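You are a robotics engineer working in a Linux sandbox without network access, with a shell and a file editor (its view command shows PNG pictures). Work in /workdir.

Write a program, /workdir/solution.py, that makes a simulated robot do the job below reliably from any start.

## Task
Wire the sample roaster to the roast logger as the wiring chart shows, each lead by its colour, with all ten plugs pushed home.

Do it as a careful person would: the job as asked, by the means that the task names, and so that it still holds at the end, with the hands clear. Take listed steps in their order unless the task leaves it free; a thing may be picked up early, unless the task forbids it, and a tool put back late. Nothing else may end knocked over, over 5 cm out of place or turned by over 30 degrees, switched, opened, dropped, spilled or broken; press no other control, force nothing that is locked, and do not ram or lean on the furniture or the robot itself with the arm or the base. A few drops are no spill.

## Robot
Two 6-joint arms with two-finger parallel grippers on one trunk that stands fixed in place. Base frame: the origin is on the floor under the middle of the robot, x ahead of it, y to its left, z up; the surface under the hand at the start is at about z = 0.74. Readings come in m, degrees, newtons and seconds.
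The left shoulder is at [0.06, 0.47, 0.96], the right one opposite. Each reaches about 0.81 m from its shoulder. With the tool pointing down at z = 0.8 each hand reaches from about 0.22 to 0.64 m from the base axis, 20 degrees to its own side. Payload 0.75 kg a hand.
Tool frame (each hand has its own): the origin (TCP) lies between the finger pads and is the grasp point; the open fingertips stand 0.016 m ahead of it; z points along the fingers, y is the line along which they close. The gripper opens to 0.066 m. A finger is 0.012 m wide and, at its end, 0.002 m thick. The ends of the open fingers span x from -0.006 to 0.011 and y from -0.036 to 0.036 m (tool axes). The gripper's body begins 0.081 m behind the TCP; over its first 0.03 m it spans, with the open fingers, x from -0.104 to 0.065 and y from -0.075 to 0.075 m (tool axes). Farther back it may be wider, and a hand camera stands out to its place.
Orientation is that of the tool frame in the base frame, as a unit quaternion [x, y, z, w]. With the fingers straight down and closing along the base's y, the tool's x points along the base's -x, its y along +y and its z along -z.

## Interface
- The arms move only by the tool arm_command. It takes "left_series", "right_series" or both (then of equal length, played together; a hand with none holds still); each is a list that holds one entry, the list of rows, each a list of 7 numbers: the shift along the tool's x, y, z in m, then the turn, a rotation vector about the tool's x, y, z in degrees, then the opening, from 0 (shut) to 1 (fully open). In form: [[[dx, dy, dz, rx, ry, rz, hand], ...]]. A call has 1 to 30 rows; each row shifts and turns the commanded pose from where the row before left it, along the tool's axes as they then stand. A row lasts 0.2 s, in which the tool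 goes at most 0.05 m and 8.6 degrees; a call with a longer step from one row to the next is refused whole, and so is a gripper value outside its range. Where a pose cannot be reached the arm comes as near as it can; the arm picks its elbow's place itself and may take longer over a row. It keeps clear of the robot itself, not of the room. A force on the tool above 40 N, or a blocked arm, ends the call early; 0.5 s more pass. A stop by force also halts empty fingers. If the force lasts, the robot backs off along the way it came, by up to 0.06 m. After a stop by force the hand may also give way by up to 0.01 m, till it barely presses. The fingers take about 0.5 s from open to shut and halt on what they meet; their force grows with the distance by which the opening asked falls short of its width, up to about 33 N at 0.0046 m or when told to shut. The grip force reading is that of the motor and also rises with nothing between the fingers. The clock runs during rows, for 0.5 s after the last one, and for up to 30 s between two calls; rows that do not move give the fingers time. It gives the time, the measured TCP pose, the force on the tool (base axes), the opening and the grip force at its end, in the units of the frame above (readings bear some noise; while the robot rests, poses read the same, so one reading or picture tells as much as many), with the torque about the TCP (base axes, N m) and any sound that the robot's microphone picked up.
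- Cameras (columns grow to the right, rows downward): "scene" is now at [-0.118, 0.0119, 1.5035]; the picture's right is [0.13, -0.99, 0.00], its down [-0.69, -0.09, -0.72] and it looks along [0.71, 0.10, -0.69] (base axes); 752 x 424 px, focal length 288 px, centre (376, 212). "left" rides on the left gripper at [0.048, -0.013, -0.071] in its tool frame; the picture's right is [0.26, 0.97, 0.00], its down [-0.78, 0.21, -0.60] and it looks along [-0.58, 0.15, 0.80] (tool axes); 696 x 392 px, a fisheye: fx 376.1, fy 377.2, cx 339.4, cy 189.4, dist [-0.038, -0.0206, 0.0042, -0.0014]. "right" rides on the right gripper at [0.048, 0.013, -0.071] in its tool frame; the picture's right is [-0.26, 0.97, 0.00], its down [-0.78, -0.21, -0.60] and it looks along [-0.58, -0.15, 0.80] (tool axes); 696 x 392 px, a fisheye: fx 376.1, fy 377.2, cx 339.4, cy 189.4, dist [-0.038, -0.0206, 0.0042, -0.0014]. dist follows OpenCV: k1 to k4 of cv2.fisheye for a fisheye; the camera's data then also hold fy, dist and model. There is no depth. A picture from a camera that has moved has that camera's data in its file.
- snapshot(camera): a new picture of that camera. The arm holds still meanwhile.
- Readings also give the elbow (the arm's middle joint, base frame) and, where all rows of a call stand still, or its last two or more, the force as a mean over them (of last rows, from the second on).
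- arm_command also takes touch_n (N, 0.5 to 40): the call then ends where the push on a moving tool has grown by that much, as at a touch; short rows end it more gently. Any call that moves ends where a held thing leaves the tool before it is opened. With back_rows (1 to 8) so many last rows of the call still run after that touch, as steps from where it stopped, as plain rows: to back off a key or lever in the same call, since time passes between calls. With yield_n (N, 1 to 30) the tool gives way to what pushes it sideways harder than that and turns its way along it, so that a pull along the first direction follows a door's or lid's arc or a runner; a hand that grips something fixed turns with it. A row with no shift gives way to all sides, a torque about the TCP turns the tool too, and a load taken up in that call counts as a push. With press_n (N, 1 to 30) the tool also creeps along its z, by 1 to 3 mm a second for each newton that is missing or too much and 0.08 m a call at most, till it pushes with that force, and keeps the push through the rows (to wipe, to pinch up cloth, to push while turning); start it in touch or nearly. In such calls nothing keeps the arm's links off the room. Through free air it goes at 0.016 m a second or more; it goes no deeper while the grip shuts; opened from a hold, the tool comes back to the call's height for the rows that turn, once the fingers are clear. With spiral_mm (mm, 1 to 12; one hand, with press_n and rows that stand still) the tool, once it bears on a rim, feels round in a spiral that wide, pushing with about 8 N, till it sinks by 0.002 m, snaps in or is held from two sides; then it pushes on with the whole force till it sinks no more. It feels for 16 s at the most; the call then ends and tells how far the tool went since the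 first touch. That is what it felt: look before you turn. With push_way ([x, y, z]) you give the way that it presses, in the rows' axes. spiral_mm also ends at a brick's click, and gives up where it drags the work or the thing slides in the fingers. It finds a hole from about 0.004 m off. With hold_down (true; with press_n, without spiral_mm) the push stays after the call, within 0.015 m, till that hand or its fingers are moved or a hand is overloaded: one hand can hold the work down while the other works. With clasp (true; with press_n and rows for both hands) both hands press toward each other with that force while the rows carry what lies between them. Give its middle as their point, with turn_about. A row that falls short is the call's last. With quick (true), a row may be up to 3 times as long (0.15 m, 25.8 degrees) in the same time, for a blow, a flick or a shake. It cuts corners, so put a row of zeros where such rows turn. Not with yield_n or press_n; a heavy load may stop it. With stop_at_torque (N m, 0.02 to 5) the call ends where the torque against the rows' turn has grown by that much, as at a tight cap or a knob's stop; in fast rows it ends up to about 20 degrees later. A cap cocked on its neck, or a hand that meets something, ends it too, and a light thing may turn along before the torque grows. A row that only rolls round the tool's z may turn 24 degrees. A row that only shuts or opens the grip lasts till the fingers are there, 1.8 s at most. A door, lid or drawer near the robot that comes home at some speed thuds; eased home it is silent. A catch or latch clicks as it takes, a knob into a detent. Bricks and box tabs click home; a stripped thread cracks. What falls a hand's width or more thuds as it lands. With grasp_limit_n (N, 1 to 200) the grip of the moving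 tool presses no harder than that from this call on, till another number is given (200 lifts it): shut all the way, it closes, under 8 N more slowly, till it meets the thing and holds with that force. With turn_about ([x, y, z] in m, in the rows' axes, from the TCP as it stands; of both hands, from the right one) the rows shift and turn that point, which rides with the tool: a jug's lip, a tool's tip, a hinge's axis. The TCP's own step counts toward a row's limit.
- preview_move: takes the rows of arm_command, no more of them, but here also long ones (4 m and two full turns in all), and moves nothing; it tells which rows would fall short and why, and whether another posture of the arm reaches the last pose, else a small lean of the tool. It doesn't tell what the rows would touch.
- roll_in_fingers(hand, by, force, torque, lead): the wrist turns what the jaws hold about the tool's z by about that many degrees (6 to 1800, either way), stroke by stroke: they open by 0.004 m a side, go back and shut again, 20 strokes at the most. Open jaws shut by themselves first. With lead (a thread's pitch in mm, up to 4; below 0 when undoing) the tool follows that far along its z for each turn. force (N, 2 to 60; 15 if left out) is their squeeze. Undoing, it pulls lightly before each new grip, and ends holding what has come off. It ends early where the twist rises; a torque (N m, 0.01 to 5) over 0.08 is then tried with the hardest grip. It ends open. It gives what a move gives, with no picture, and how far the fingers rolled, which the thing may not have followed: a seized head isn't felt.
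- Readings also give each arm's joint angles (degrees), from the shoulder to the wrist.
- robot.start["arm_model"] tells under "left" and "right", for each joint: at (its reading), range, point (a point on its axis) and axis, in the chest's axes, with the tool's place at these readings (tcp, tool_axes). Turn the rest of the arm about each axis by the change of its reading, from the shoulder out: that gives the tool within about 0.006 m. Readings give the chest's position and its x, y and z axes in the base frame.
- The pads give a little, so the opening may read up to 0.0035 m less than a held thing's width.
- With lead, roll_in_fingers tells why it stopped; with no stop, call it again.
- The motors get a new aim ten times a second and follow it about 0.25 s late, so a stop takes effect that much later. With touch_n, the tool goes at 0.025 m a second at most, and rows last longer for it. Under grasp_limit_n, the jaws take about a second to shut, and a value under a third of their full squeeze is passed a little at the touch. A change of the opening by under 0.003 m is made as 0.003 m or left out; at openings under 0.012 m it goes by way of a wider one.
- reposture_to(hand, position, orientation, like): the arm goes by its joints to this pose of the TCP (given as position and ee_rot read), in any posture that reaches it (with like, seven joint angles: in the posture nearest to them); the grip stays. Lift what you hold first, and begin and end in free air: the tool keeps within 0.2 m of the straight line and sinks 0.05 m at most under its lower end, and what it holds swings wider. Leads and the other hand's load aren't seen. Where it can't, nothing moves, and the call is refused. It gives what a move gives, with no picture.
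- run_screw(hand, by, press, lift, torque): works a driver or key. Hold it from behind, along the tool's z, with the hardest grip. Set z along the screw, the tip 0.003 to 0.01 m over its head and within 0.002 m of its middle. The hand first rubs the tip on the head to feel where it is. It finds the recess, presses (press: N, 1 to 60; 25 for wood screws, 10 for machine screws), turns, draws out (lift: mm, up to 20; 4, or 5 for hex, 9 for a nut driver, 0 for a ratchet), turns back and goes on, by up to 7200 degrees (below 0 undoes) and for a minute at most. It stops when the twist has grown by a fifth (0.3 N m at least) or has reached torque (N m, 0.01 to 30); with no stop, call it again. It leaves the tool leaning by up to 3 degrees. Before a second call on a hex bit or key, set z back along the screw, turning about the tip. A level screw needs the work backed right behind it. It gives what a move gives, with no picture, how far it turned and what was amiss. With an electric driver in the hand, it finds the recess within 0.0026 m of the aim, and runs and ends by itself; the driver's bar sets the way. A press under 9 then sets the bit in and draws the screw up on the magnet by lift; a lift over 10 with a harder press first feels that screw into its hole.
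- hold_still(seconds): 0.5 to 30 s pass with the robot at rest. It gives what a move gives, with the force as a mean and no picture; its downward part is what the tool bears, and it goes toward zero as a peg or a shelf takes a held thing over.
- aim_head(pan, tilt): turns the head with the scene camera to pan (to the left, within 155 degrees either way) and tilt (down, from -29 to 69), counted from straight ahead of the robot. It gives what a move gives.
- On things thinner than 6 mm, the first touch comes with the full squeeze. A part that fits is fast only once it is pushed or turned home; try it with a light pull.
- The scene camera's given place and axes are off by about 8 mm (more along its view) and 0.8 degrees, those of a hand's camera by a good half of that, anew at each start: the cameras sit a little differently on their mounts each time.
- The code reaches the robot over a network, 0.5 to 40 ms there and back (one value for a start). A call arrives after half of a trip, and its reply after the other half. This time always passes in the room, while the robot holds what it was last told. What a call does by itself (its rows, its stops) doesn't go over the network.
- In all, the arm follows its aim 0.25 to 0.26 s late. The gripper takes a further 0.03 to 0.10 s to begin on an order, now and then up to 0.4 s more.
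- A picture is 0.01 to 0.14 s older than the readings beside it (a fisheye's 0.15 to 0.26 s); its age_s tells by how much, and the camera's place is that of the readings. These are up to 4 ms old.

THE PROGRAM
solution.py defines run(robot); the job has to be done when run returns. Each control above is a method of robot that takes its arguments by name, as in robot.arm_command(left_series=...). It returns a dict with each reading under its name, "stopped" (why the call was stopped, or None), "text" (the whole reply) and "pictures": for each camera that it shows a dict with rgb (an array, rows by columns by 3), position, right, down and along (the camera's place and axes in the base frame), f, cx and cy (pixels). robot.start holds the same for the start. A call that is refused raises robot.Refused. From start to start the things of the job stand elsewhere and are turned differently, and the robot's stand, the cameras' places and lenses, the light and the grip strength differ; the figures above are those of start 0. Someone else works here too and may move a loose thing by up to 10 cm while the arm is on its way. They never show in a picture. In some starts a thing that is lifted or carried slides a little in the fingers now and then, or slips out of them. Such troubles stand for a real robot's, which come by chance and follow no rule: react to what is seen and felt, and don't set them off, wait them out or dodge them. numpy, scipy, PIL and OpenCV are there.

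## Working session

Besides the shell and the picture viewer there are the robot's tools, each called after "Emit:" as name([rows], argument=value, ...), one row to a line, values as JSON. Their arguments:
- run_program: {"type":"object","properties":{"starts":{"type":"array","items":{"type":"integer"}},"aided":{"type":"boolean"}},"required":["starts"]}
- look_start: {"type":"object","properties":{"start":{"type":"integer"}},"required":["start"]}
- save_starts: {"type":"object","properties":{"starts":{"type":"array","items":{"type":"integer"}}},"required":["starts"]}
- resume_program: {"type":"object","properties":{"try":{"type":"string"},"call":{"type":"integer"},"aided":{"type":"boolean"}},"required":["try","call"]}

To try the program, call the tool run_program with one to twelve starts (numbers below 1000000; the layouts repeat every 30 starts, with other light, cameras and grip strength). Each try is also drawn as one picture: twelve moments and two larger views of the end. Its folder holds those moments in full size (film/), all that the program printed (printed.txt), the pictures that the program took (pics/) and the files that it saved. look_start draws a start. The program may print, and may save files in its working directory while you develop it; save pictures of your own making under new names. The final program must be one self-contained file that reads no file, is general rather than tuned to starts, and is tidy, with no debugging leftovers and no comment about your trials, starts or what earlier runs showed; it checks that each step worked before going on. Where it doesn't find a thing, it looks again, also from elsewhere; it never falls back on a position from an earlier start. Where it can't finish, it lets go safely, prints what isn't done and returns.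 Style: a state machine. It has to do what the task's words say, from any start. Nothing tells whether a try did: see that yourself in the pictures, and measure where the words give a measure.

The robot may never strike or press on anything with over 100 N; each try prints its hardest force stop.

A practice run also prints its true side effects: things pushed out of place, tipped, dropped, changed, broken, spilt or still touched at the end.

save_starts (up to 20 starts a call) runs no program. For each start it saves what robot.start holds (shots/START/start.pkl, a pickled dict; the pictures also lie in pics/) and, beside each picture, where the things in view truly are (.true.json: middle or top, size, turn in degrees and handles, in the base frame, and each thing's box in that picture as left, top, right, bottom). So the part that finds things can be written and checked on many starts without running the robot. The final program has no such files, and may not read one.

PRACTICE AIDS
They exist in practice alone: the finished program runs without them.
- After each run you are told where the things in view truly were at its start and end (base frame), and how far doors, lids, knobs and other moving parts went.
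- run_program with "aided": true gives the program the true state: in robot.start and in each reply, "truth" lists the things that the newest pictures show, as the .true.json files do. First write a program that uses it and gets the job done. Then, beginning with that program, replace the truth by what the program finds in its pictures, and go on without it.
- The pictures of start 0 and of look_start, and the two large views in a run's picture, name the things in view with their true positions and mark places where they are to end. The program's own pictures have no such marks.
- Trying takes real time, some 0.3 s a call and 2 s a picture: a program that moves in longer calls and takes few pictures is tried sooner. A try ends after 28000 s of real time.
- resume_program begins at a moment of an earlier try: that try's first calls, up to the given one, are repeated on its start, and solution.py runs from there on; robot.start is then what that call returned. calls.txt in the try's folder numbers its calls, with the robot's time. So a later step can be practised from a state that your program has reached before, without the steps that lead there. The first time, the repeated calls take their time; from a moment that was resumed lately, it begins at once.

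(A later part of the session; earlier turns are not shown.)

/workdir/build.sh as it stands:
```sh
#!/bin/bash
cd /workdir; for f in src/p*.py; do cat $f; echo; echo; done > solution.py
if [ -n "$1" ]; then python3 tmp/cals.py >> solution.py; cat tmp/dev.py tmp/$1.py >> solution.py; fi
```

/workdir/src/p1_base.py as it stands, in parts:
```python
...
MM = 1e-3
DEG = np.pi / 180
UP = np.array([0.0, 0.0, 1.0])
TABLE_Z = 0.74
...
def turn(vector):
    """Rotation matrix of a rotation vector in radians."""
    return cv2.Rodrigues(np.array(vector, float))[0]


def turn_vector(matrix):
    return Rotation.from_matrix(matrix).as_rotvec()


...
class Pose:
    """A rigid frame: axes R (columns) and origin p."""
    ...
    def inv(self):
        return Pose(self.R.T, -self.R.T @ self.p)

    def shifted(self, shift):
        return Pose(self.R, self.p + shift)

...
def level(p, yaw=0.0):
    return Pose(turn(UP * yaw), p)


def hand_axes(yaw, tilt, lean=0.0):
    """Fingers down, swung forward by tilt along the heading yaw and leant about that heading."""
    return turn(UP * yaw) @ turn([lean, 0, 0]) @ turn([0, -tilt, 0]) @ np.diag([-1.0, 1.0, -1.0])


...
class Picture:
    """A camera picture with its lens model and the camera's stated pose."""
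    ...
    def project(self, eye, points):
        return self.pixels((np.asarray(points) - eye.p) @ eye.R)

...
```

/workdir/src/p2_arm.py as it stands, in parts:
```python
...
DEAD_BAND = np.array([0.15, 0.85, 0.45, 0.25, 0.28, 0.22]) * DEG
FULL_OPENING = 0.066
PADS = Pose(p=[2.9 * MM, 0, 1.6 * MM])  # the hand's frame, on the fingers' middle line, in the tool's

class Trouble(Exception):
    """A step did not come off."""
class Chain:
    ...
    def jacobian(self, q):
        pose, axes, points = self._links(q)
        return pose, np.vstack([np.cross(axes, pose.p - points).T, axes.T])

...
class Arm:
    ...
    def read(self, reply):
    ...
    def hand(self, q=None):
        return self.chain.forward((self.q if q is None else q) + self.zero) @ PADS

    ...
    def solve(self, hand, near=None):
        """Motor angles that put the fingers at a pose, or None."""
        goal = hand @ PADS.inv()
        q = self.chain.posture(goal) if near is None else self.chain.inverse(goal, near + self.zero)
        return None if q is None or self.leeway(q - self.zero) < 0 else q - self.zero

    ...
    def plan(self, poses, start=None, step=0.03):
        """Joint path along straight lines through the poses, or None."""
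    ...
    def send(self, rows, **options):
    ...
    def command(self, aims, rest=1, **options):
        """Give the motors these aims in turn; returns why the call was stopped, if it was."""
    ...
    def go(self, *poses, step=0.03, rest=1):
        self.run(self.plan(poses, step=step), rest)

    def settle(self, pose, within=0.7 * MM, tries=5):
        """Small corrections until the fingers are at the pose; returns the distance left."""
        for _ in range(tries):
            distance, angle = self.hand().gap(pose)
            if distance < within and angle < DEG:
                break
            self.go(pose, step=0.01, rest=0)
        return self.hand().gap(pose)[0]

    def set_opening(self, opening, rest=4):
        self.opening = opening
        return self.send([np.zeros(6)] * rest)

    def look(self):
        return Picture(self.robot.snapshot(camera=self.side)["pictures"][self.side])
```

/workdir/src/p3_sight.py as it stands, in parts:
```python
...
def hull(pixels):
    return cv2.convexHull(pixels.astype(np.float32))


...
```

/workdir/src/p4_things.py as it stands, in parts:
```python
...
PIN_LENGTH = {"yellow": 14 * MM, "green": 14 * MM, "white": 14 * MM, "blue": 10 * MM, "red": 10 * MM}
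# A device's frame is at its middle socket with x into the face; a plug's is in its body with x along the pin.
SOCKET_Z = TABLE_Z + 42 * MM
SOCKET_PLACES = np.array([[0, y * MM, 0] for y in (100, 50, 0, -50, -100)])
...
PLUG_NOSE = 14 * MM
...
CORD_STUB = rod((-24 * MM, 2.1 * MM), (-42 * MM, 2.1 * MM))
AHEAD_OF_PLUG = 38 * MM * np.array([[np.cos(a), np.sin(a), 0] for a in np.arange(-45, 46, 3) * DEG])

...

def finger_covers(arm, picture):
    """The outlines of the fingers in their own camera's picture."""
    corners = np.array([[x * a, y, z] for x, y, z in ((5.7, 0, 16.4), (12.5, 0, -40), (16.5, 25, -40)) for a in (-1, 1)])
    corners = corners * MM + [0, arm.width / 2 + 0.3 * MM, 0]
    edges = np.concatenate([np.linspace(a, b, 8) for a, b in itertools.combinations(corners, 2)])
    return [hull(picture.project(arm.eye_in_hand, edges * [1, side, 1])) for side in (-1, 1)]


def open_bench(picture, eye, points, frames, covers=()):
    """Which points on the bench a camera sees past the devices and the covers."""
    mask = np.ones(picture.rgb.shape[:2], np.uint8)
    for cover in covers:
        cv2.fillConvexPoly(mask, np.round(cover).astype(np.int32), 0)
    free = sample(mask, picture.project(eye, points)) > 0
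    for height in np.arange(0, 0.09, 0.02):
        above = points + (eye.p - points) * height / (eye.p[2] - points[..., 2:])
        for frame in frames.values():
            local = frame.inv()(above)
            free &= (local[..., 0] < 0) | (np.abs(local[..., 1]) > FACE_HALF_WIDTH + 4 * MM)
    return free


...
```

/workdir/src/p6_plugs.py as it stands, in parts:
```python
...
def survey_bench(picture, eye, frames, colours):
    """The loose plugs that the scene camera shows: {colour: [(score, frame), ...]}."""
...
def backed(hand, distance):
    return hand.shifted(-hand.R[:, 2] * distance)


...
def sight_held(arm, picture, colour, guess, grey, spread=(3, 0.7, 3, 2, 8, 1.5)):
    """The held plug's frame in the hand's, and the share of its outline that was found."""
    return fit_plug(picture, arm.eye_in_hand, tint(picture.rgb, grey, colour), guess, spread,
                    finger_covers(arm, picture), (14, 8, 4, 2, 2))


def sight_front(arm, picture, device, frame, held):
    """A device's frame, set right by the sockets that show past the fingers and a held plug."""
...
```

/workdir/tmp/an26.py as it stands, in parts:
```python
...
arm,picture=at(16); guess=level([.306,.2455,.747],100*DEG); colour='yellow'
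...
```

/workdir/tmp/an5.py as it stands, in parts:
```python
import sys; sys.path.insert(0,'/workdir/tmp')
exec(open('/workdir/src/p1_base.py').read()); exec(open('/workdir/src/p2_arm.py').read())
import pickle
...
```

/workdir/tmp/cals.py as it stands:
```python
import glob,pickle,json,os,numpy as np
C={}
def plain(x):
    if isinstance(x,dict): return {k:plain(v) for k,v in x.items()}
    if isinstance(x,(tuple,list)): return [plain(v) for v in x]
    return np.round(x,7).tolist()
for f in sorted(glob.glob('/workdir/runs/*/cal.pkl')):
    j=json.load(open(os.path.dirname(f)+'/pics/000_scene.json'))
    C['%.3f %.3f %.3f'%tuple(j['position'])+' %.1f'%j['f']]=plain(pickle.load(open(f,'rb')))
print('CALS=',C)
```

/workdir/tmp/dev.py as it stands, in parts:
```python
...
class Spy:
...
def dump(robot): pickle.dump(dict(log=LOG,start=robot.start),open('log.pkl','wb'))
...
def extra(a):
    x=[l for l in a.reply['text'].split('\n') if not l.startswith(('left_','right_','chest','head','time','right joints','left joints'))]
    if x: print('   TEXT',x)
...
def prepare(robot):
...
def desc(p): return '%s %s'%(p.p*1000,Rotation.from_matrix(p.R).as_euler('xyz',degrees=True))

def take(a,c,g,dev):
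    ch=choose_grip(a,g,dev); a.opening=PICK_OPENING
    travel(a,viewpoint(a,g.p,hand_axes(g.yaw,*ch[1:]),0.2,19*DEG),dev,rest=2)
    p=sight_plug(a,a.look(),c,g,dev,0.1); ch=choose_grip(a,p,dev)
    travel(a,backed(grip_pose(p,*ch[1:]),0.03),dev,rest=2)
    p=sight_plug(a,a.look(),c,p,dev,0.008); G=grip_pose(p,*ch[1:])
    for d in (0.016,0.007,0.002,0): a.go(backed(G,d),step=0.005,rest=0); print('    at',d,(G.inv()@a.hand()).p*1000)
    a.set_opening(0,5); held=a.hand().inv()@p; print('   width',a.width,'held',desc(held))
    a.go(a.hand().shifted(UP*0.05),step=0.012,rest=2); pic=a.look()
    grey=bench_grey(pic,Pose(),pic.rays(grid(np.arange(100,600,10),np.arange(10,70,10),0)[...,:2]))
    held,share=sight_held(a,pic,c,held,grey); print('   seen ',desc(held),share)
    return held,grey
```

View /workdir/tmp/a.png

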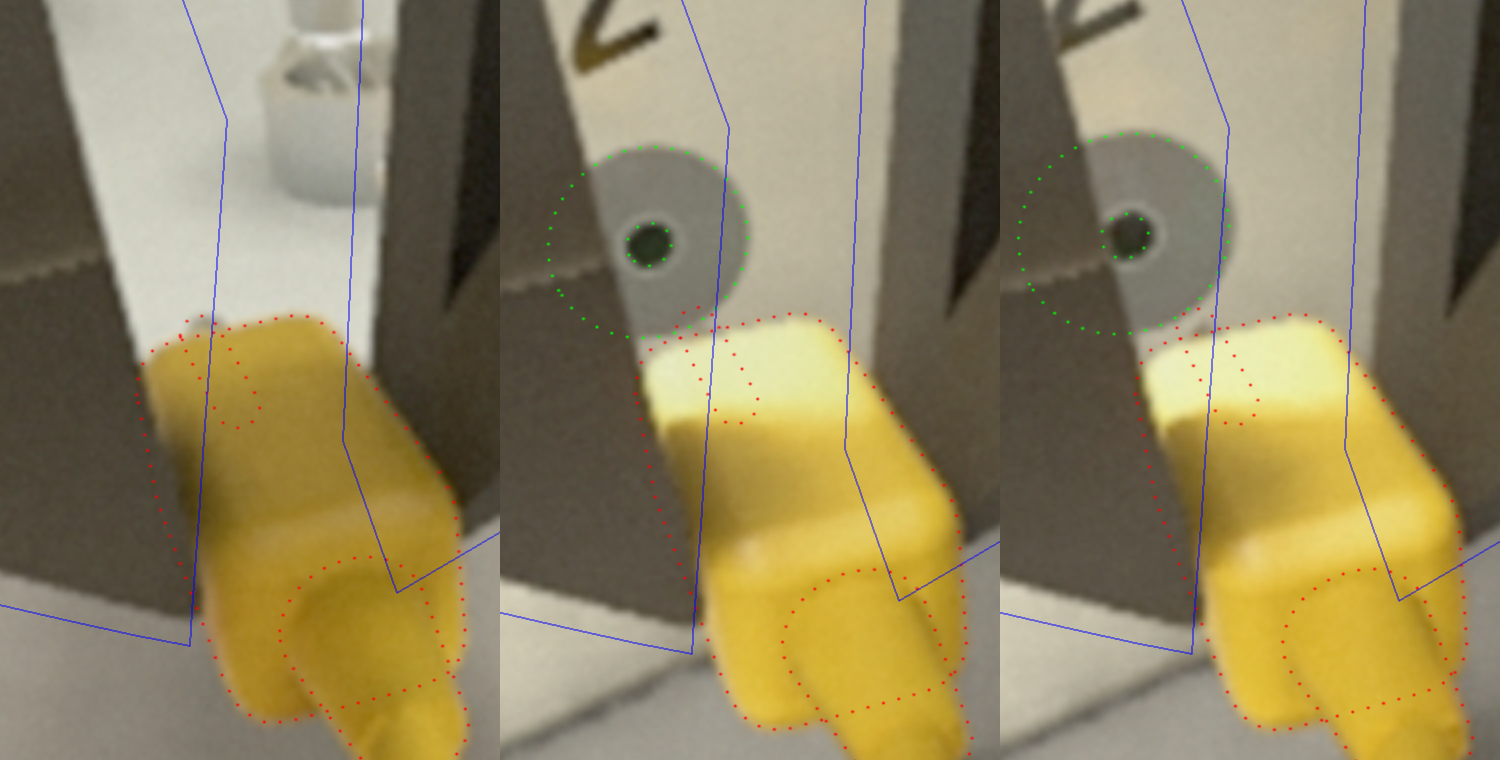

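```bash
cd /workdir && python3 - <<'E'
s=open('src/p4_things.py').read()
a=s.index('def finger_covers'); b=s.index('def open_bench')
s=s[:a]+'''def finger_covers(arm, picture):
    """The outlines of the fingers in their own camera's picture, the one on the camera's side first."""
    corners = FINGER_END + [0, arm.width / 2 + 0.3 * MM, 0]
    edges = np.concatenate([np.linspace(a, b, 8) for a, b in itertools.combinations(corners, 2)])
    return [hull(picture.project(arm.eye_in_hand, edges * [1, side, 1])) for side in (-arm.sign, arm.sign)]


'''+s[b:]
s=s.replace('''AHEAD_OF_PLUG =''','''FINGER_END = np.array([[5.6, 0, 16.3], [-5.6, 0, 16.3], [12.5, 4, -40], [-12.5, 1, -40], [16.5, 25, -40],
                       [-16.5, 25, -40]]) * MM
AHEAD_OF_PLUG =''')
s=s.replace("SOCKET_Z = TABLE_Z + 42 * MM","SOCKET_Z = TABLE_Z + 42.5 * MM")
open('src/p4_things.py','w').write(s)
s=open('src/p6_plugs.py').read()
s=s.replace("finger_covers(arm, picture), (14, 8, 4, 2, 2))","finger_covers(arm, picture)[:1], (14, 8, 4, 2, 2))")
open('src/p6_plugs.py','w').write(s)
s=open('src/p2_arm.py').read()
a=s.index('    def settle('); b=s.index('    def set_opening')
s=s[:a]+'''    def nudge(self, point, shift, twist=(0, 0, 0), force=(0, 0, 0)):
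        """A small step about a point, with more force there; returns why it was stopped, if it was."""
        pose, J = self.chain.jacobian(self.q + self.zero)
        lever = point - pose.p
        step = np.linalg.solve(J, np.r_[shift - np.cross(twist, lever), twist])
        return self.command([self.aim + step + J.T @ np.r_[force, np.cross(lever, force)] / STIFFNESS])

    def creep(self, goal, tip, end, step, lag=2.5 * MM):
        """Move a frame in the hand along the x axis of a goal frame, steering it on to that line.

        Even steps one way keep the joints sliding, which holds the line best. Ends at x = end or where
        the hand falls behind; returns the tip's frame in the goal's, and whether it came to the end.
        """
        behind, off = 0.0, goal.inv() @ self.hand() @ tip
        for _ in range(int(1.5 * (end - off.p[0]) / step) + 3):
            if off.p[0] > end - 0.4 * step or behind > lag:
                break
            twist = turn_vector(off.R) * -0.4 * (off.p[0] < end - 5 * step)
            if self.nudge(goal(off.p), goal.R @ [step, *(-0.55 * off.p[1:])], goal.R @ twist):
                raise Trouble(f"the {self.side} arm was stopped: {self.reply['stopped']}")
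            before, off = off, goal.inv() @ self.hand() @ tip
            behind = max(0.0, behind + 0.8 * step - (off.p[0] - before.p[0]))
            TRACE.append(off.p * 1000)
        return off, off.p[0] > end - 0.4 * step

'''+s[b:]
s=s.replace("FULL_OPENING = 0.066\n","STIFFNESS = np.array([2.3, 2.3, 2.3, 0.8, 0.8, 0.8]) / DEG\nFULL_OPENING = 0.066\n",1)
open('src/p2_arm.py','w').write(s)
s=open('tmp/dev.py').read()
s=s.replace("LOG=[]","LOG=[]; TRACE=[]\ndef trace():\n    print('    '+' '.join('(%.1f %.1f %.1f)'%tuple(t) for t in TRACE)); TRACE.clear()")
s=s.replace('''    for d in (0.016,0.007,0.002,0): a.go(backed(G,d),step=0.005,rest=0); print('    at',d,(G.inv()@a.hand()).p*1000)
''','''    a.go(backed(G,0.018),step=0.004); T=Pose(turn([0,-np.pi/2,0])); a.creep(G@T,T,0,2*MM); trace()
''')
s=s.replace("held=a.hand().inv()@p;","held=a.hand().inv()@level(p.p,p.yaw); held=squared(held);")
s+='''
def squared(h):
    return Pose(hand_axes(0,np.arctan2(h.R[2,0],-h.R[0,0])).T,h.p*[1,0,1])
'''
open('tmp/dev.py','w').write(s)
E
cat > tmp/e10.py <<'E'
def run(robot):
    robot=Spy(robot)
    A,dev,eye=prepare(robot)
    c='yellow'; name='logger'; a=A[name]
    S=survey_bench(Picture(robot.snapshot(camera='scene')['pictures']['scene']),eye,dev,[c])
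    g=min([f for _,f in S[c][:2]],key=lambda f:f.p[1])
    held,grey=take(a,c,g,dev)
    F=dev[name]; place=SOCKET_PLACES[1]; tip=held@Pose(p=[PLUG_NOSE+PIN_LENGTH[c],0,0])
    sock=lambda y=0,z=0: F@Pose(np.eye(3),place+[0,y,z])
    at=lambda d: sock()@Pose(p=[-d,0,0])@tip.inv()
    a.run(a.plan([at(0.06).shifted(UP*0.01)])); a.go(at(0.035),step=0.008)
    for d in (0.02,0.013):
        a.creep(sock(),tip,-d,2*MM); trace(); a.send([np.zeros(6)]); pic=a.look()
        held,share=sight_held(a,pic,c,squared(held),grey); tip=held@Pose(p=[PLUG_NOSE+PIN_LENGTH[c],0,0]); print('   seen ',desc(held),share)
        F,share=sight_front(a,pic,name,F,held); print('   front',F.p*1000,share,(a.q/DEG).round())
    for y,z in ((0,0),(0,-1),(0,1),(1,0),(-1,0),(0,-2),(0,2),(2,0),(-2,0),(0,0)):
        g=sock(y*MM,z*MM)
        off,free=a.creep(g,tip,6*MM,1.5*MM); trace()
        print('peck',y,z,free,(sock().inv()@a.hand()@tip).p*1000,a.force,robot.n); extra(a)
        if (y,z)==(0,0): a.look(); print([(t['centre'],t['tilt']) for t in robot.truth if 'yellow p' in t['name']])
        a.go(a.hand().shifted([-0.016,0,0]),step=0.004); a.go(g@Pose(p=[-0.011,0,0])@tip.inv(),step=0.002)
    pic=a.look(); held,share=sight_held(a,pic,c,squared(held),grey); print('   seen ',desc(held),share)
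    dump(robot)
E
./build.sh e10
```

```text
(no output)
```

Emit:
run_program(starts=[27], aided=true)

```text
start 27: the program ran to its end; ended at 166 s after 162 calls; force stops 0; side effects: yellow lead b is still touched; picture: runs/021_start27/film.png
truly, at the start (base frame, m): yellow lead middle [0.357, -0.041, 0.743]; yellow plug middle [0.302, 0.257, 0.747], turned 11.0 degrees; yellow plug middle [0.412, -0.339, 0.747], turned 10.0 degrees; green lead middle [0.448, 0.097, 0.744]; green plug middle [0.454, 0.4, 0.747], turned 1.0 degrees; green plug middle [0.424, -0.205, 0.747], turned -7.0 degrees; white lead middle [0.285, -0.021, 0.743]; white plug middle [0.235, 0.278, 0.747], turned 10.0 degrees; white plug middle [0.336, -0.32, 0.747], turned 10.0 degrees; blue lead middle [0.307, 0.038, 0.744]; blue plug middle [0.334, 0.337, 0.747], turned -5.0 degrees; blue plug middle [0.279, -0.261, 0.747], turned -3.0 degrees; red lead middle [0.451, -0.068, 0.743]; red plug middle [0.458, 0.232, 0.75], turned -8.0 degrees; red plug middle [0.459, -0.368, 0.747], turned -1.0 degrees
truly, at the end (base frame, m): yellow lead middle [0.361, 0.056, 0.75]; yellow plug middle [0.294, 0.29, 0.747], turned 49.0 degrees; yellow plug middle [0.5, -0.065, 0.786], turned 90.0 degrees; green lead middle [0.448, 0.097, 0.744]; green plug middle [0.454, 0.4, 0.747], turned 1.0 degrees; green plug middle [0.424, -0.205, 0.747], turned -7.0 degrees; white lead middle [0.285, -0.021, 0.743]; white plug middle [0.235, 0.278, 0.747], turned 10.0 degrees; white plug middle [0.336, -0.32, 0.747], turned 10.0 degrees; blue lead middle [0.307, 0.038, 0.743]; blue plug middle [0.334, 0.337, 0.747], turned -5.0 degrees; blue plug middle [0.279, -0.261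, 0.747], turned -3.0 degrees; red lead middle [0.451, -0.068, 0.743]; red plug middle [0.458, 0.232, 0.75], turned -8.0 degrees; red plug middle [0.459, -0.368, 0.747], turned -1.0 degrees
32.64 -179.68] 1.0
   front [ 550.23 -135.45  782.46] 0.782608695652174 [ 49.  45.  77. -33.  42.  75.]
    (-11.7 0.3 -0.2) (-9.3 0.1 -0.5) (-8.2 0.4 -0.4) (-6.2 -0.3 0.2) (-5.7 0.8 -0.3) (-3.7 0.0 -0.2) (-2.0 0.7 0.9) (-0.6 -0.3 -0.2) (-0.2 -0.1 -0.1) (1.4 0.5 -0.6) (2.0 0.7 -0.1) (2.6 0.6 -0.2) (3.1 0.5 -0.2) (3.5 0.7 -0.2)
peck 0 0 False [ 3.53  0.71 -0.24] [-13.2 -12.6   4.6] 51
[([0.294, 0.29, 0.747], 90), ([0.514, -0.065, 0.784], 91)]
    (-10.2 0.6 0.0) (-11.2 1.7 0.0)
peck 0 -1 False [-11.16   1.66  -0.95] [-1.3 -2.3 -5.2] 56
    (-11.2 1.4 -0.0) (-9.2 0.9 0.5) (-7.2 -0.5 0.1) (-6.3 -0.2 -0.3) (-4.4 -0.2 0.5) (-3.4 -0.0 0.5) (-2.0 -0.1 0.4) (-0.1 -0.5 0.1) (1.1 0.9 -0.6) (1.7 0.4 -0.8) (2.3 0.4 -1.3) (3.0 0.5 -1.3) (3.1 0.4 -1.3)
peck 0 1 False [ 3.13  0.41 -0.31] [-12.3 -11.8   3.1] 71
    (-10.5 -0.5 0.4) (-10.3 -0.6 0.9) (-8.8 1.6 3.8) (-7.5 1.4 4.2) (-4.9 2.8 8.0) (-2.6 2.2 6.7) (-1.2 1.3 3.6) (0.5 -0.2 1.4) (1.7 -0.6 -0.5) (1.6 -0.4 -0.5) (2.1 -0.4 -0.5) (3.5 -0.4 -0.7) (4.1 -0.3 -0.5) (4.5 -0.2 -0.6)
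peck 1 0 False [ 4.51  0.75 -0.62] [-16.8 -15.7   6.1] 87
    (-10.7 2.8 0.6) (-9.8 0.8 0.3) (-8.9 -0.4 0.8) (-8.7 -0.4 1.2)
peck -1 0 False [-8.66 -1.36  1.22] [-1.2 -2.1 -3.8] 93
    (-9.9 -1.1 1.4) (-8.7 -0.2 -0.1) (-6.8 0.5 0.9) (-5.6 -0.0 0.1) (-4.5 0.5 0.2) (-2.3 -0.4 0.1) (-1.6 0.4 0.1) (-0.2 -0.4 -0.5) (-0.2 0.3 0.1) (0.2 0.9 -0.1) (0.2 1.0 -0.1)
peck 0 -2 False [ 0.21  1.05 -2.15] [-16.5 -14.6   6.2] 106
    (-10.6 -0.2 -2.9) (-10.3 0.0 -1.4) (-9.0 0.7 1.2) (-7.3 -0.3 1.9) (-6.0 -0.1 3.3) (-3.7 1.4 5.7) (-2.1 2.5 7.9) (-0.0 1.1 4.8) (-0.2 0.9 2.4) (-0.1 2.2 0.4)
peck 0 2 False [-0.13  2.21  2.42] [-9.1 -8.5  3.9] 118
    (-9.9 -1.3 1.4) (-8.3 -1.3 1.1) (-6.8 -1.0 -0.2) (-5.6 -0.7 0.1) (-4.1 1.9 0.0) (-2.9 0.2 -0.5) (-1.4 0.8 0.0) (-0.4 0.2 -0.4) (0.2 -0.0 -0.3) (0.6 -0.4 -0.8) (0.6 -0.4 -0.9)
peck 2 0 False [ 0.63  1.59 -0.87] [-14.  -12.3   4.2] 131
    (-9.2 6.2 1.9) (-7.9 4.0 0.1) (-7.0 0.3 -1.2) (-5.8 -0.3 -0.9) (-5.6 -0.3 -0.9) (-3.8 0.1 0.7) (-1.8 -0.8 0.5) (-0.1 1.0 0.6) (0.2 0.9 -0.1) (0.3 0.9 -0.3) (1.0 1.9 0.2)
peck -2 0 False [ 1.01 -0.13  0.24] [-6.4 -5.4  2.1] 144
    (-8.8 -1.3 0.8) (-7.6 0.5 0.5) (-7.3 1.0 0.5) (-6.5 -0.3 -0.7) (-5.3 1.7 0.2) (-4.0 1.4 0.2) (-2.4 -0.3 -0.1) (-0.1 -0.2 -0.0) (0.2 -0.6 -0.5) (1.5 0.3 -0.2) (1.8 0.4 -0.3) (2.0 0.5 -0.4)
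peck 0 0 False [ 2.05  0.5  -0.37] [-12.6 -11.1   3.8] 158
[([0.294, 0.29, 0.747], 90), ([0.513, -0.065, 0.784], 91)]
   seen  [ 0.32 -1.14 14.08] [179.69 -32.53 179.91] 1.0
```

```bash
cd /workdir && cat build.sh && wc -l src/*.py tmp/dev.py tmp/lib.py && cat src/p1_base.py src/p2_arm.py
```

```text
#!/bin/bash
cd /workdir; for f in src/p*.py; do cat $f; echo; echo; done > solution.py
if [ -n "$1" ]; then python3 tmp/cals.py >> solution.py; cat tmp/dev.py tmp/$1.py >> solution.py; fi
  131 src/p1_base.py
  228 src/p2_arm.py
  108 src/p3_sight.py
  236 src/p4_things.py
  102 src/p5_calib.py
   78 src/p6_plugs.py
   68 tmp/dev.py
   34 tmp/lib.py
  985 total
"""Wire the sample roaster to the roast logger as the wiring chart shows."""

import itertools
from dataclasses import dataclass, field

import cv2
import numpy as np
from scipy import ndimage
from scipy.optimize import least_squares
from scipy.spatial.transform import Rotation

MM = 1e-3
DEG = np.pi / 180
UP = np.array([0.0, 0.0, 1.0])
TABLE_Z = 0.74


# ---------------------------------------------------------------- geometry

def turn(vector):
    """Rotation matrix of a rotation vector in radians."""
    return cv2.Rodrigues(np.array(vector, float))[0]


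def turn_vector(matrix):
    return Rotation.from_matrix(matrix).as_rotvec()


def unit(v):
    return v / np.maximum(np.linalg.norm(v, axis=-1, keepdims=True), 1e-12)


def orthonormal(matrix):
    u, _, vt = np.linalg.svd(matrix)
    return u @ vt


def wrap(angle):
    return (angle + np.pi) % (2 * np.pi) - np.pi


class Pose:
    """A rigid frame: axes R (columns) and origin p."""

    def __init__(self, R=None, p=(0, 0, 0)):
        self.R = np.eye(3) if R is None else R
        self.p = np.array(p, float)

    def __matmul__(self, other):
        return Pose(self.R @ other.R, self(other.p))

    def __call__(self, points):
        return np.asarray(points) @ self.R.T + self.p

    def inv(self):
        return Pose(self.R.T, -self.R.T @ self.p)

    def shifted(self, shift):
        return Pose(self.R, self.p + shift)

    def toward(self, other, part):
        return Pose(turn(part * turn_vector(other.R @ self.R.T)) @ self.R, self.p + part * (other.p - self.p))

    def gap(self, other):
        """Distance and angle to another pose."""
        return np.linalg.norm(other.p - self.p), np.linalg.norm(turn_vector(other.R @ self.R.T))

    @property
    def yaw(self):
        return np.arctan2(self.R[1, 0], self.R[0, 0])


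def level(p, yaw=0.0):
    return Pose(turn(UP * yaw), p)


def hand_axes(yaw, tilt, lean=0.0):
    """Fingers down, swung forward by tilt along the heading yaw and leant about that heading."""
    return turn(UP * yaw) @ turn([lean, 0, 0]) @ turn([0, -tilt, 0]) @ np.diag([-1.0, 1.0, -1.0])


def sample(image, pixels, outside=0.0):
    pixels = pixels.astype(np.float32)
    return cv2.remap(image, pixels[..., 0], pixels[..., 1], cv2.INTER_LINEAR,
                     borderMode=cv2.BORDER_CONSTANT, borderValue=(outside,) * 4)


class Picture:
    """A camera picture with its lens model and the camera's stated pose."""

    def __init__(self, data):
        self.rgb = np.asarray(data["rgb"], np.float32)
        self.pose = Pose(orthonormal(np.array([data["right"], data["down"], data["along"]], float).T),
                         data["position"])
        self.focal = np.array([data["f"], data.get("fy", data["f"])])
        self.centre = np.array([data["cx"], data["cy"]])
        self.dist = data.get("dist")

    def _stretch(self, angle):
        k, a = self.dist, angle * angle
        return 1 + a * (k[0] + a * (k[1] + a * (k[2] + a * k[3])))

    def pixels(self, points):
        """Pixels of points given in the camera's frame."""
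        if self.dist is None:
            return points[..., :2] / points[..., 2:] * self.focal + self.centre
        radius = np.maximum(np.linalg.norm(points[..., :2], axis=-1, keepdims=True), 1e-12)
        angle = np.arctan2(radius, points[..., 2:])
        return points[..., :2] / radius * angle * self._stretch(np.minimum(angle, 1.3)) * self.focal + self.centre

    def project(self, eye, points):
        return self.pixels((np.asarray(points) - eye.p) @ eye.R)

    def rays(self, pixels):
        flat = (np.asarray(pixels, float) - self.centre) / self.focal
        if self.dist is None:
            return unit(np.concatenate([flat, np.ones_like(flat[..., :1])], -1))
        angle = radius = np.linalg.norm(flat, axis=-1, keepdims=True)
        for _ in range(8):
            angle = radius / self._stretch(np.minimum(angle, 1.3))
        return np.concatenate([unit(flat) * np.sin(angle), np.cos(angle)], -1)

    def on_level(self, eye, pixels, height):
        rays = self.rays(pixels) @ eye.R.T
        return eye.p + rays * (height - eye.p[2]) / rays[..., 2:]

    def holds(self, pixels, margin=2):
        size = np.array(self.rgb.shape[1::-1])
        return np.all((pixels > margin) & (pixels < size - 1 - margin), axis=-1)


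# ---------------------------------------------------------------- arms

JOINTS = [0, 1, 3, 4, 5, 6]
DEAD_BAND = np.array([0.15, 0.85, 0.45, 0.25, 0.28, 0.22]) * DEG
STIFFNESS = np.array([2.3, 2.3, 2.3, 0.8, 0.8, 0.8]) / DEG
FULL_OPENING = 0.066
PADS = Pose(p=[2.9 * MM, 0, 1.6 * MM])  # the hand's frame, on the fingers' middle line, in the tool's


class Trouble(Exception):
    """A step did not come off."""


class Chain:
    """Kinematics of one arm, as its motors read it."""

    def __init__(self, model, chest):
        self.at = np.radians(model["at"])[JOINTS]
        self.limits = np.radians(model["range"])[JOINTS]
        self.points = chest(np.array(model["point"])[JOINTS])
        self.axes = unit(np.array(model["axis"])[JOINTS]) @ chest.R.T
        self.tcp = chest @ Pose(orthonormal(np.array(model["tool_axes"]).T), model["tcp"])

    def _links(self, q):
        R, p, axes, points = np.eye(3), np.zeros(3), [], []
        for axis, point, angle in zip(self.axes, self.points, q - self.at):
            axes.append(R @ axis)
            points.append(R @ point + p)
            R = R @ turn(axis * angle)
            p = points[-1] - R @ point
        return Pose(R, p) @ self.tcp, np.array(axes), np.array(points)

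    def forward(self, q):
        return self._links(q)[0]

    def jacobian(self, q):
        pose, axes, points = self._links(q)
        return pose, np.vstack([np.cross(axes, pose.p - points).T, axes.T])

    def inverse(self, goal, q):
        """Joint angles near q for a pose, or None."""
        for _ in range(30):
            pose, J = self.jacobian(q)
            error = np.r_[goal.p - pose.p, turn_vector(goal.R @ pose.R.T)]
            if np.abs(error).max() < 2e-5:
                return q
            step = np.linalg.solve(J.T @ J + 1e-6 * np.eye(6), J.T @ error)
            q = q + step * min(1, 0.4 / np.abs(step).max())
        return None

    def posture(self, goal):
        """Joint angles for a pose with the elbow up and the wrist bent downward, or None."""
        wrist = goal(self.tcp.inv()(self.points[4]))
        reach = wrist - self.points[0]
        q = np.array([np.arctan2(reach[1], reach[0]) * self.axes[0, 2], 0.3, 1.5, 0, 0, 0])
        for _ in range(12):
            pose, axes, points = self._links(q)
            if np.linalg.norm(wrist - points[4]) < 1e-4:
                frame = np.array([axes[3], axes[4], np.cross(axes[3], axes[4])]).T
                q[3:] = Rotation.from_matrix(frame.T @ goal.R @ pose.R.T @ frame).as_euler("XYX")
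                return self.inverse(goal, q * [1, 1, 1, 1, 1, np.sign(axes[3] @ axes[5])])
            q[:3] += np.clip(np.linalg.solve(np.cross(axes[:3], points[4] - points[:3]).T, wrist - points[4]), -0.5, 0.5)
        return None


class Arm:
    """Moves the true fingers: corrects the joints' zero errors and takes up their friction."""

    def __init__(self, robot, side):
        self.robot, self.side = robot, side
        self.sign = 1 if side == "left" else -1
        start = robot.start
        self.chain = Chain(start["arm_model"][side], Pose(np.array(start["chest axes"]).T, start["chest position"]))
        self.opening = FULL_OPENING
        self.read(start)
        self.aim = self.q.copy()
        self.slack = np.zeros(6)
        self.zero = np.zeros(6)
        self.stated_mount = self.chain.forward(self.q).inv() @ Picture(start["pictures"][side]).pose
        self.mount = self.stated_mount

    def read(self, reply):
        self.reply = reply
        rough = np.radians(reply[self.side + "_joint angles"])[JOINTS]
        pose = Pose(Rotation.from_quat(reply[self.side + "_ee_rot"]).as_matrix(), reply[self.side + "_position"])
        fine = self.chain.inverse(pose, rough)
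        self.q = fine if fine is not None and np.abs(fine - rough).max() < DEG else rough
        self.width = reply[self.side + "_grip_width"]
        self.force = np.array(reply[self.side + "_wrist_force"])

    def eye(self, q=None):
        return self.chain.forward((self.q if q is None else q) + self.zero) @ self.mount

    def hand(self, q=None):
        return self.chain.forward((self.q if q is None else q) + self.zero) @ PADS

    @property
    def eye_in_hand(self):
        return PADS.inv() @ self.mount

    def solve(self, hand, near=None):
        """Motor angles that put the fingers at a pose, or None."""
        goal = hand @ PADS.inv()
        q = self.chain.posture(goal) if near is None else self.chain.inverse(goal, near + self.zero)
        return None if q is None or self.leeway(q - self.zero) < 0 else q - self.zero

    def leeway(self, q):
        """How far a posture is from the joints' limits, a stretched elbow and a straight wrist."""
        if q is None:
            return -np.inf
        limits = self.chain.limits
        return min(np.min(q - limits[:, 0]) - 2 * DEG, np.min(limits[:, 1] - q) - 2 * DEG,
                   (q[2] - 24 * DEG) / 2, (q[4] - 8 * DEG) / 2)

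    def plan(self, poses, start=None, step=0.03):
        """Joint path along straight lines through the poses, or None."""
        q = self.q if start is None else start
        here, path = self.hand(q), []
        for goal in poses:
            distance, angle = here.gap(goal)
            count = int(max(1, np.ceil(distance / step), np.ceil(angle / (7 * DEG))))
            for k in range(1, count + 1):
                nxt = self.solve(here.toward(goal, k / count), q)
                if nxt is None or np.abs(nxt - q).max() > 30 * DEG:
                    return None
                q = nxt
                path.append(q)
            here = goal
        return path

    def sweep(self, poses, step=0.04):
        """Joint path that turns the joints evenly from pose to pose, or None."""
        path = [self.q]
        for goal in poses:
            q = self.solve(goal)
            if q is None:
                return None
            count = int(max(self.hand(path[-1]).gap(goal)[0] / step, np.abs(q - path[-1]).max() / (7 * DEG))) + 1
            path += list(np.linspace(path[-1], q, count + 1)[1:])
        return path[1:]

    def _rows(self, aims):
        rows, here = [], self.chain.forward(self.aim)
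        for aim in aims:
            goal = self.chain.forward(aim)
            distance, angle = here.gap(goal)
            count = int(max(1, np.ceil(distance / 0.048), np.ceil(angle / (8.4 * DEG))))
            for nxt in [here.toward(goal, k / count) for k in range(1, count + 1)]:
                step = here.inv() @ nxt
                rows.append([*step.p, *turn_vector(step.R) / DEG])
                here = nxt
        return rows

    def send(self, rows, **options):
        grip = self.opening / FULL_OPENING
        rows = [[float(v) for v in row] + [grip] for row in rows]
        for k in range(0, len(rows), 30):
            self.read(self.robot.arm_command(**{self.side + "_series": [rows[k:k + 30]]}, **options))
            if self.reply["stopped"]:
                break
        return self.reply["stopped"]

    def command(self, aims, rest=1, **options):
        """Give the motors these aims in turn; returns why the call was stopped, if it was."""
        before, lead = self.q, self.aim - self.slack
        stopped = self.send(self._rows(aims) + [np.zeros(6)] * rest, **options)
        self.aim = aims[-1]
        self.slack = np.clip(self.aim - lead - (self.q - before), -DEAD_BAND, DEAD_BAND)
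        if stopped or "short by" in self.reply["text"]:
            self.resync()
        return stopped

    def resync(self):
        self.aim, self.slack = self.q.copy(), np.zeros(6)

    def follow(self, path, **options):
        """Run along a joint path, leading each joint by its friction."""
        bias, slack, last, aims = self.aim - self.slack - self.q, self.slack, self.q, []
        for q in path:
            moves = np.abs(q - last) > 0.07 * DEG
            slack = np.where(moves, np.sign(q - last) * DEAD_BAND, slack)
            last = np.where(moves, q, last)
            aims.append(last + slack + bias)
        return self.command(aims, **options)

    def run(self, path, rest=1):
        if path is None:
            raise Trouble(f"the {self.side} arm has no way there")
        stopped = self.follow(path, rest=rest)
        if stopped:
            raise Trouble(f"the {self.side} arm was stopped: {stopped}")

    def go(self, *poses, step=0.03, rest=1):
        self.run(self.plan(poses, step=step), rest)

    def nudge(self, point, shift, twist=(0, 0, 0), force=(0, 0, 0)):
        """A small step about a point, with more force there; returns why it was stopped, if it was."""
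        pose, J = self.chain.jacobian(self.q + self.zero)
        lever = point - pose.p
        step = np.linalg.solve(J, np.r_[shift - np.cross(twist, lever), twist])
        return self.command([self.aim + step + J.T @ np.r_[force, np.cross(lever, force)] / STIFFNESS])

    def creep(self, goal, tip, end, step, lag=2.5 * MM):
        """Move a frame in the hand along the x axis of a goal frame, steering it on to that line.

        Even steps one way keep the joints sliding, which holds the line best. Ends at x = end or where
        the hand falls behind; returns the tip's frame in the goal's, and whether it came to the end.
        """
        behind, off = 0.0, goal.inv() @ self.hand() @ tip
        for _ in range(int(1.5 * (end - off.p[0]) / step) + 3):
            if off.p[0] > end - 0.4 * step or behind > lag:
                break
            twist = turn_vector(off.R) * -0.4 * (off.p[0] < end - 5 * step)
            if self.nudge(goal(off.p), goal.R @ [step, *(-0.55 * off.p[1:])], goal.R @ twist):
                raise Trouble(f"the {self.side} arm was stopped: {self.reply['stopped']}")
            before, off = off, goal.inv() @ self.hand() @ tip
            behind = max(0.0, behind + 0.8 * step - (off.p[0] - before.p[0]))
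            TRACE.append(off.p * 1000)
        return off, off.p[0] > end - 0.4 * step

    def set_opening(self, opening, rest=4):
        self.opening = opening
        return self.send([np.zeros(6)] * rest)

    def look(self):
        return Picture(self.robot.snapshot(camera=self.side)["pictures"][self.side])
```

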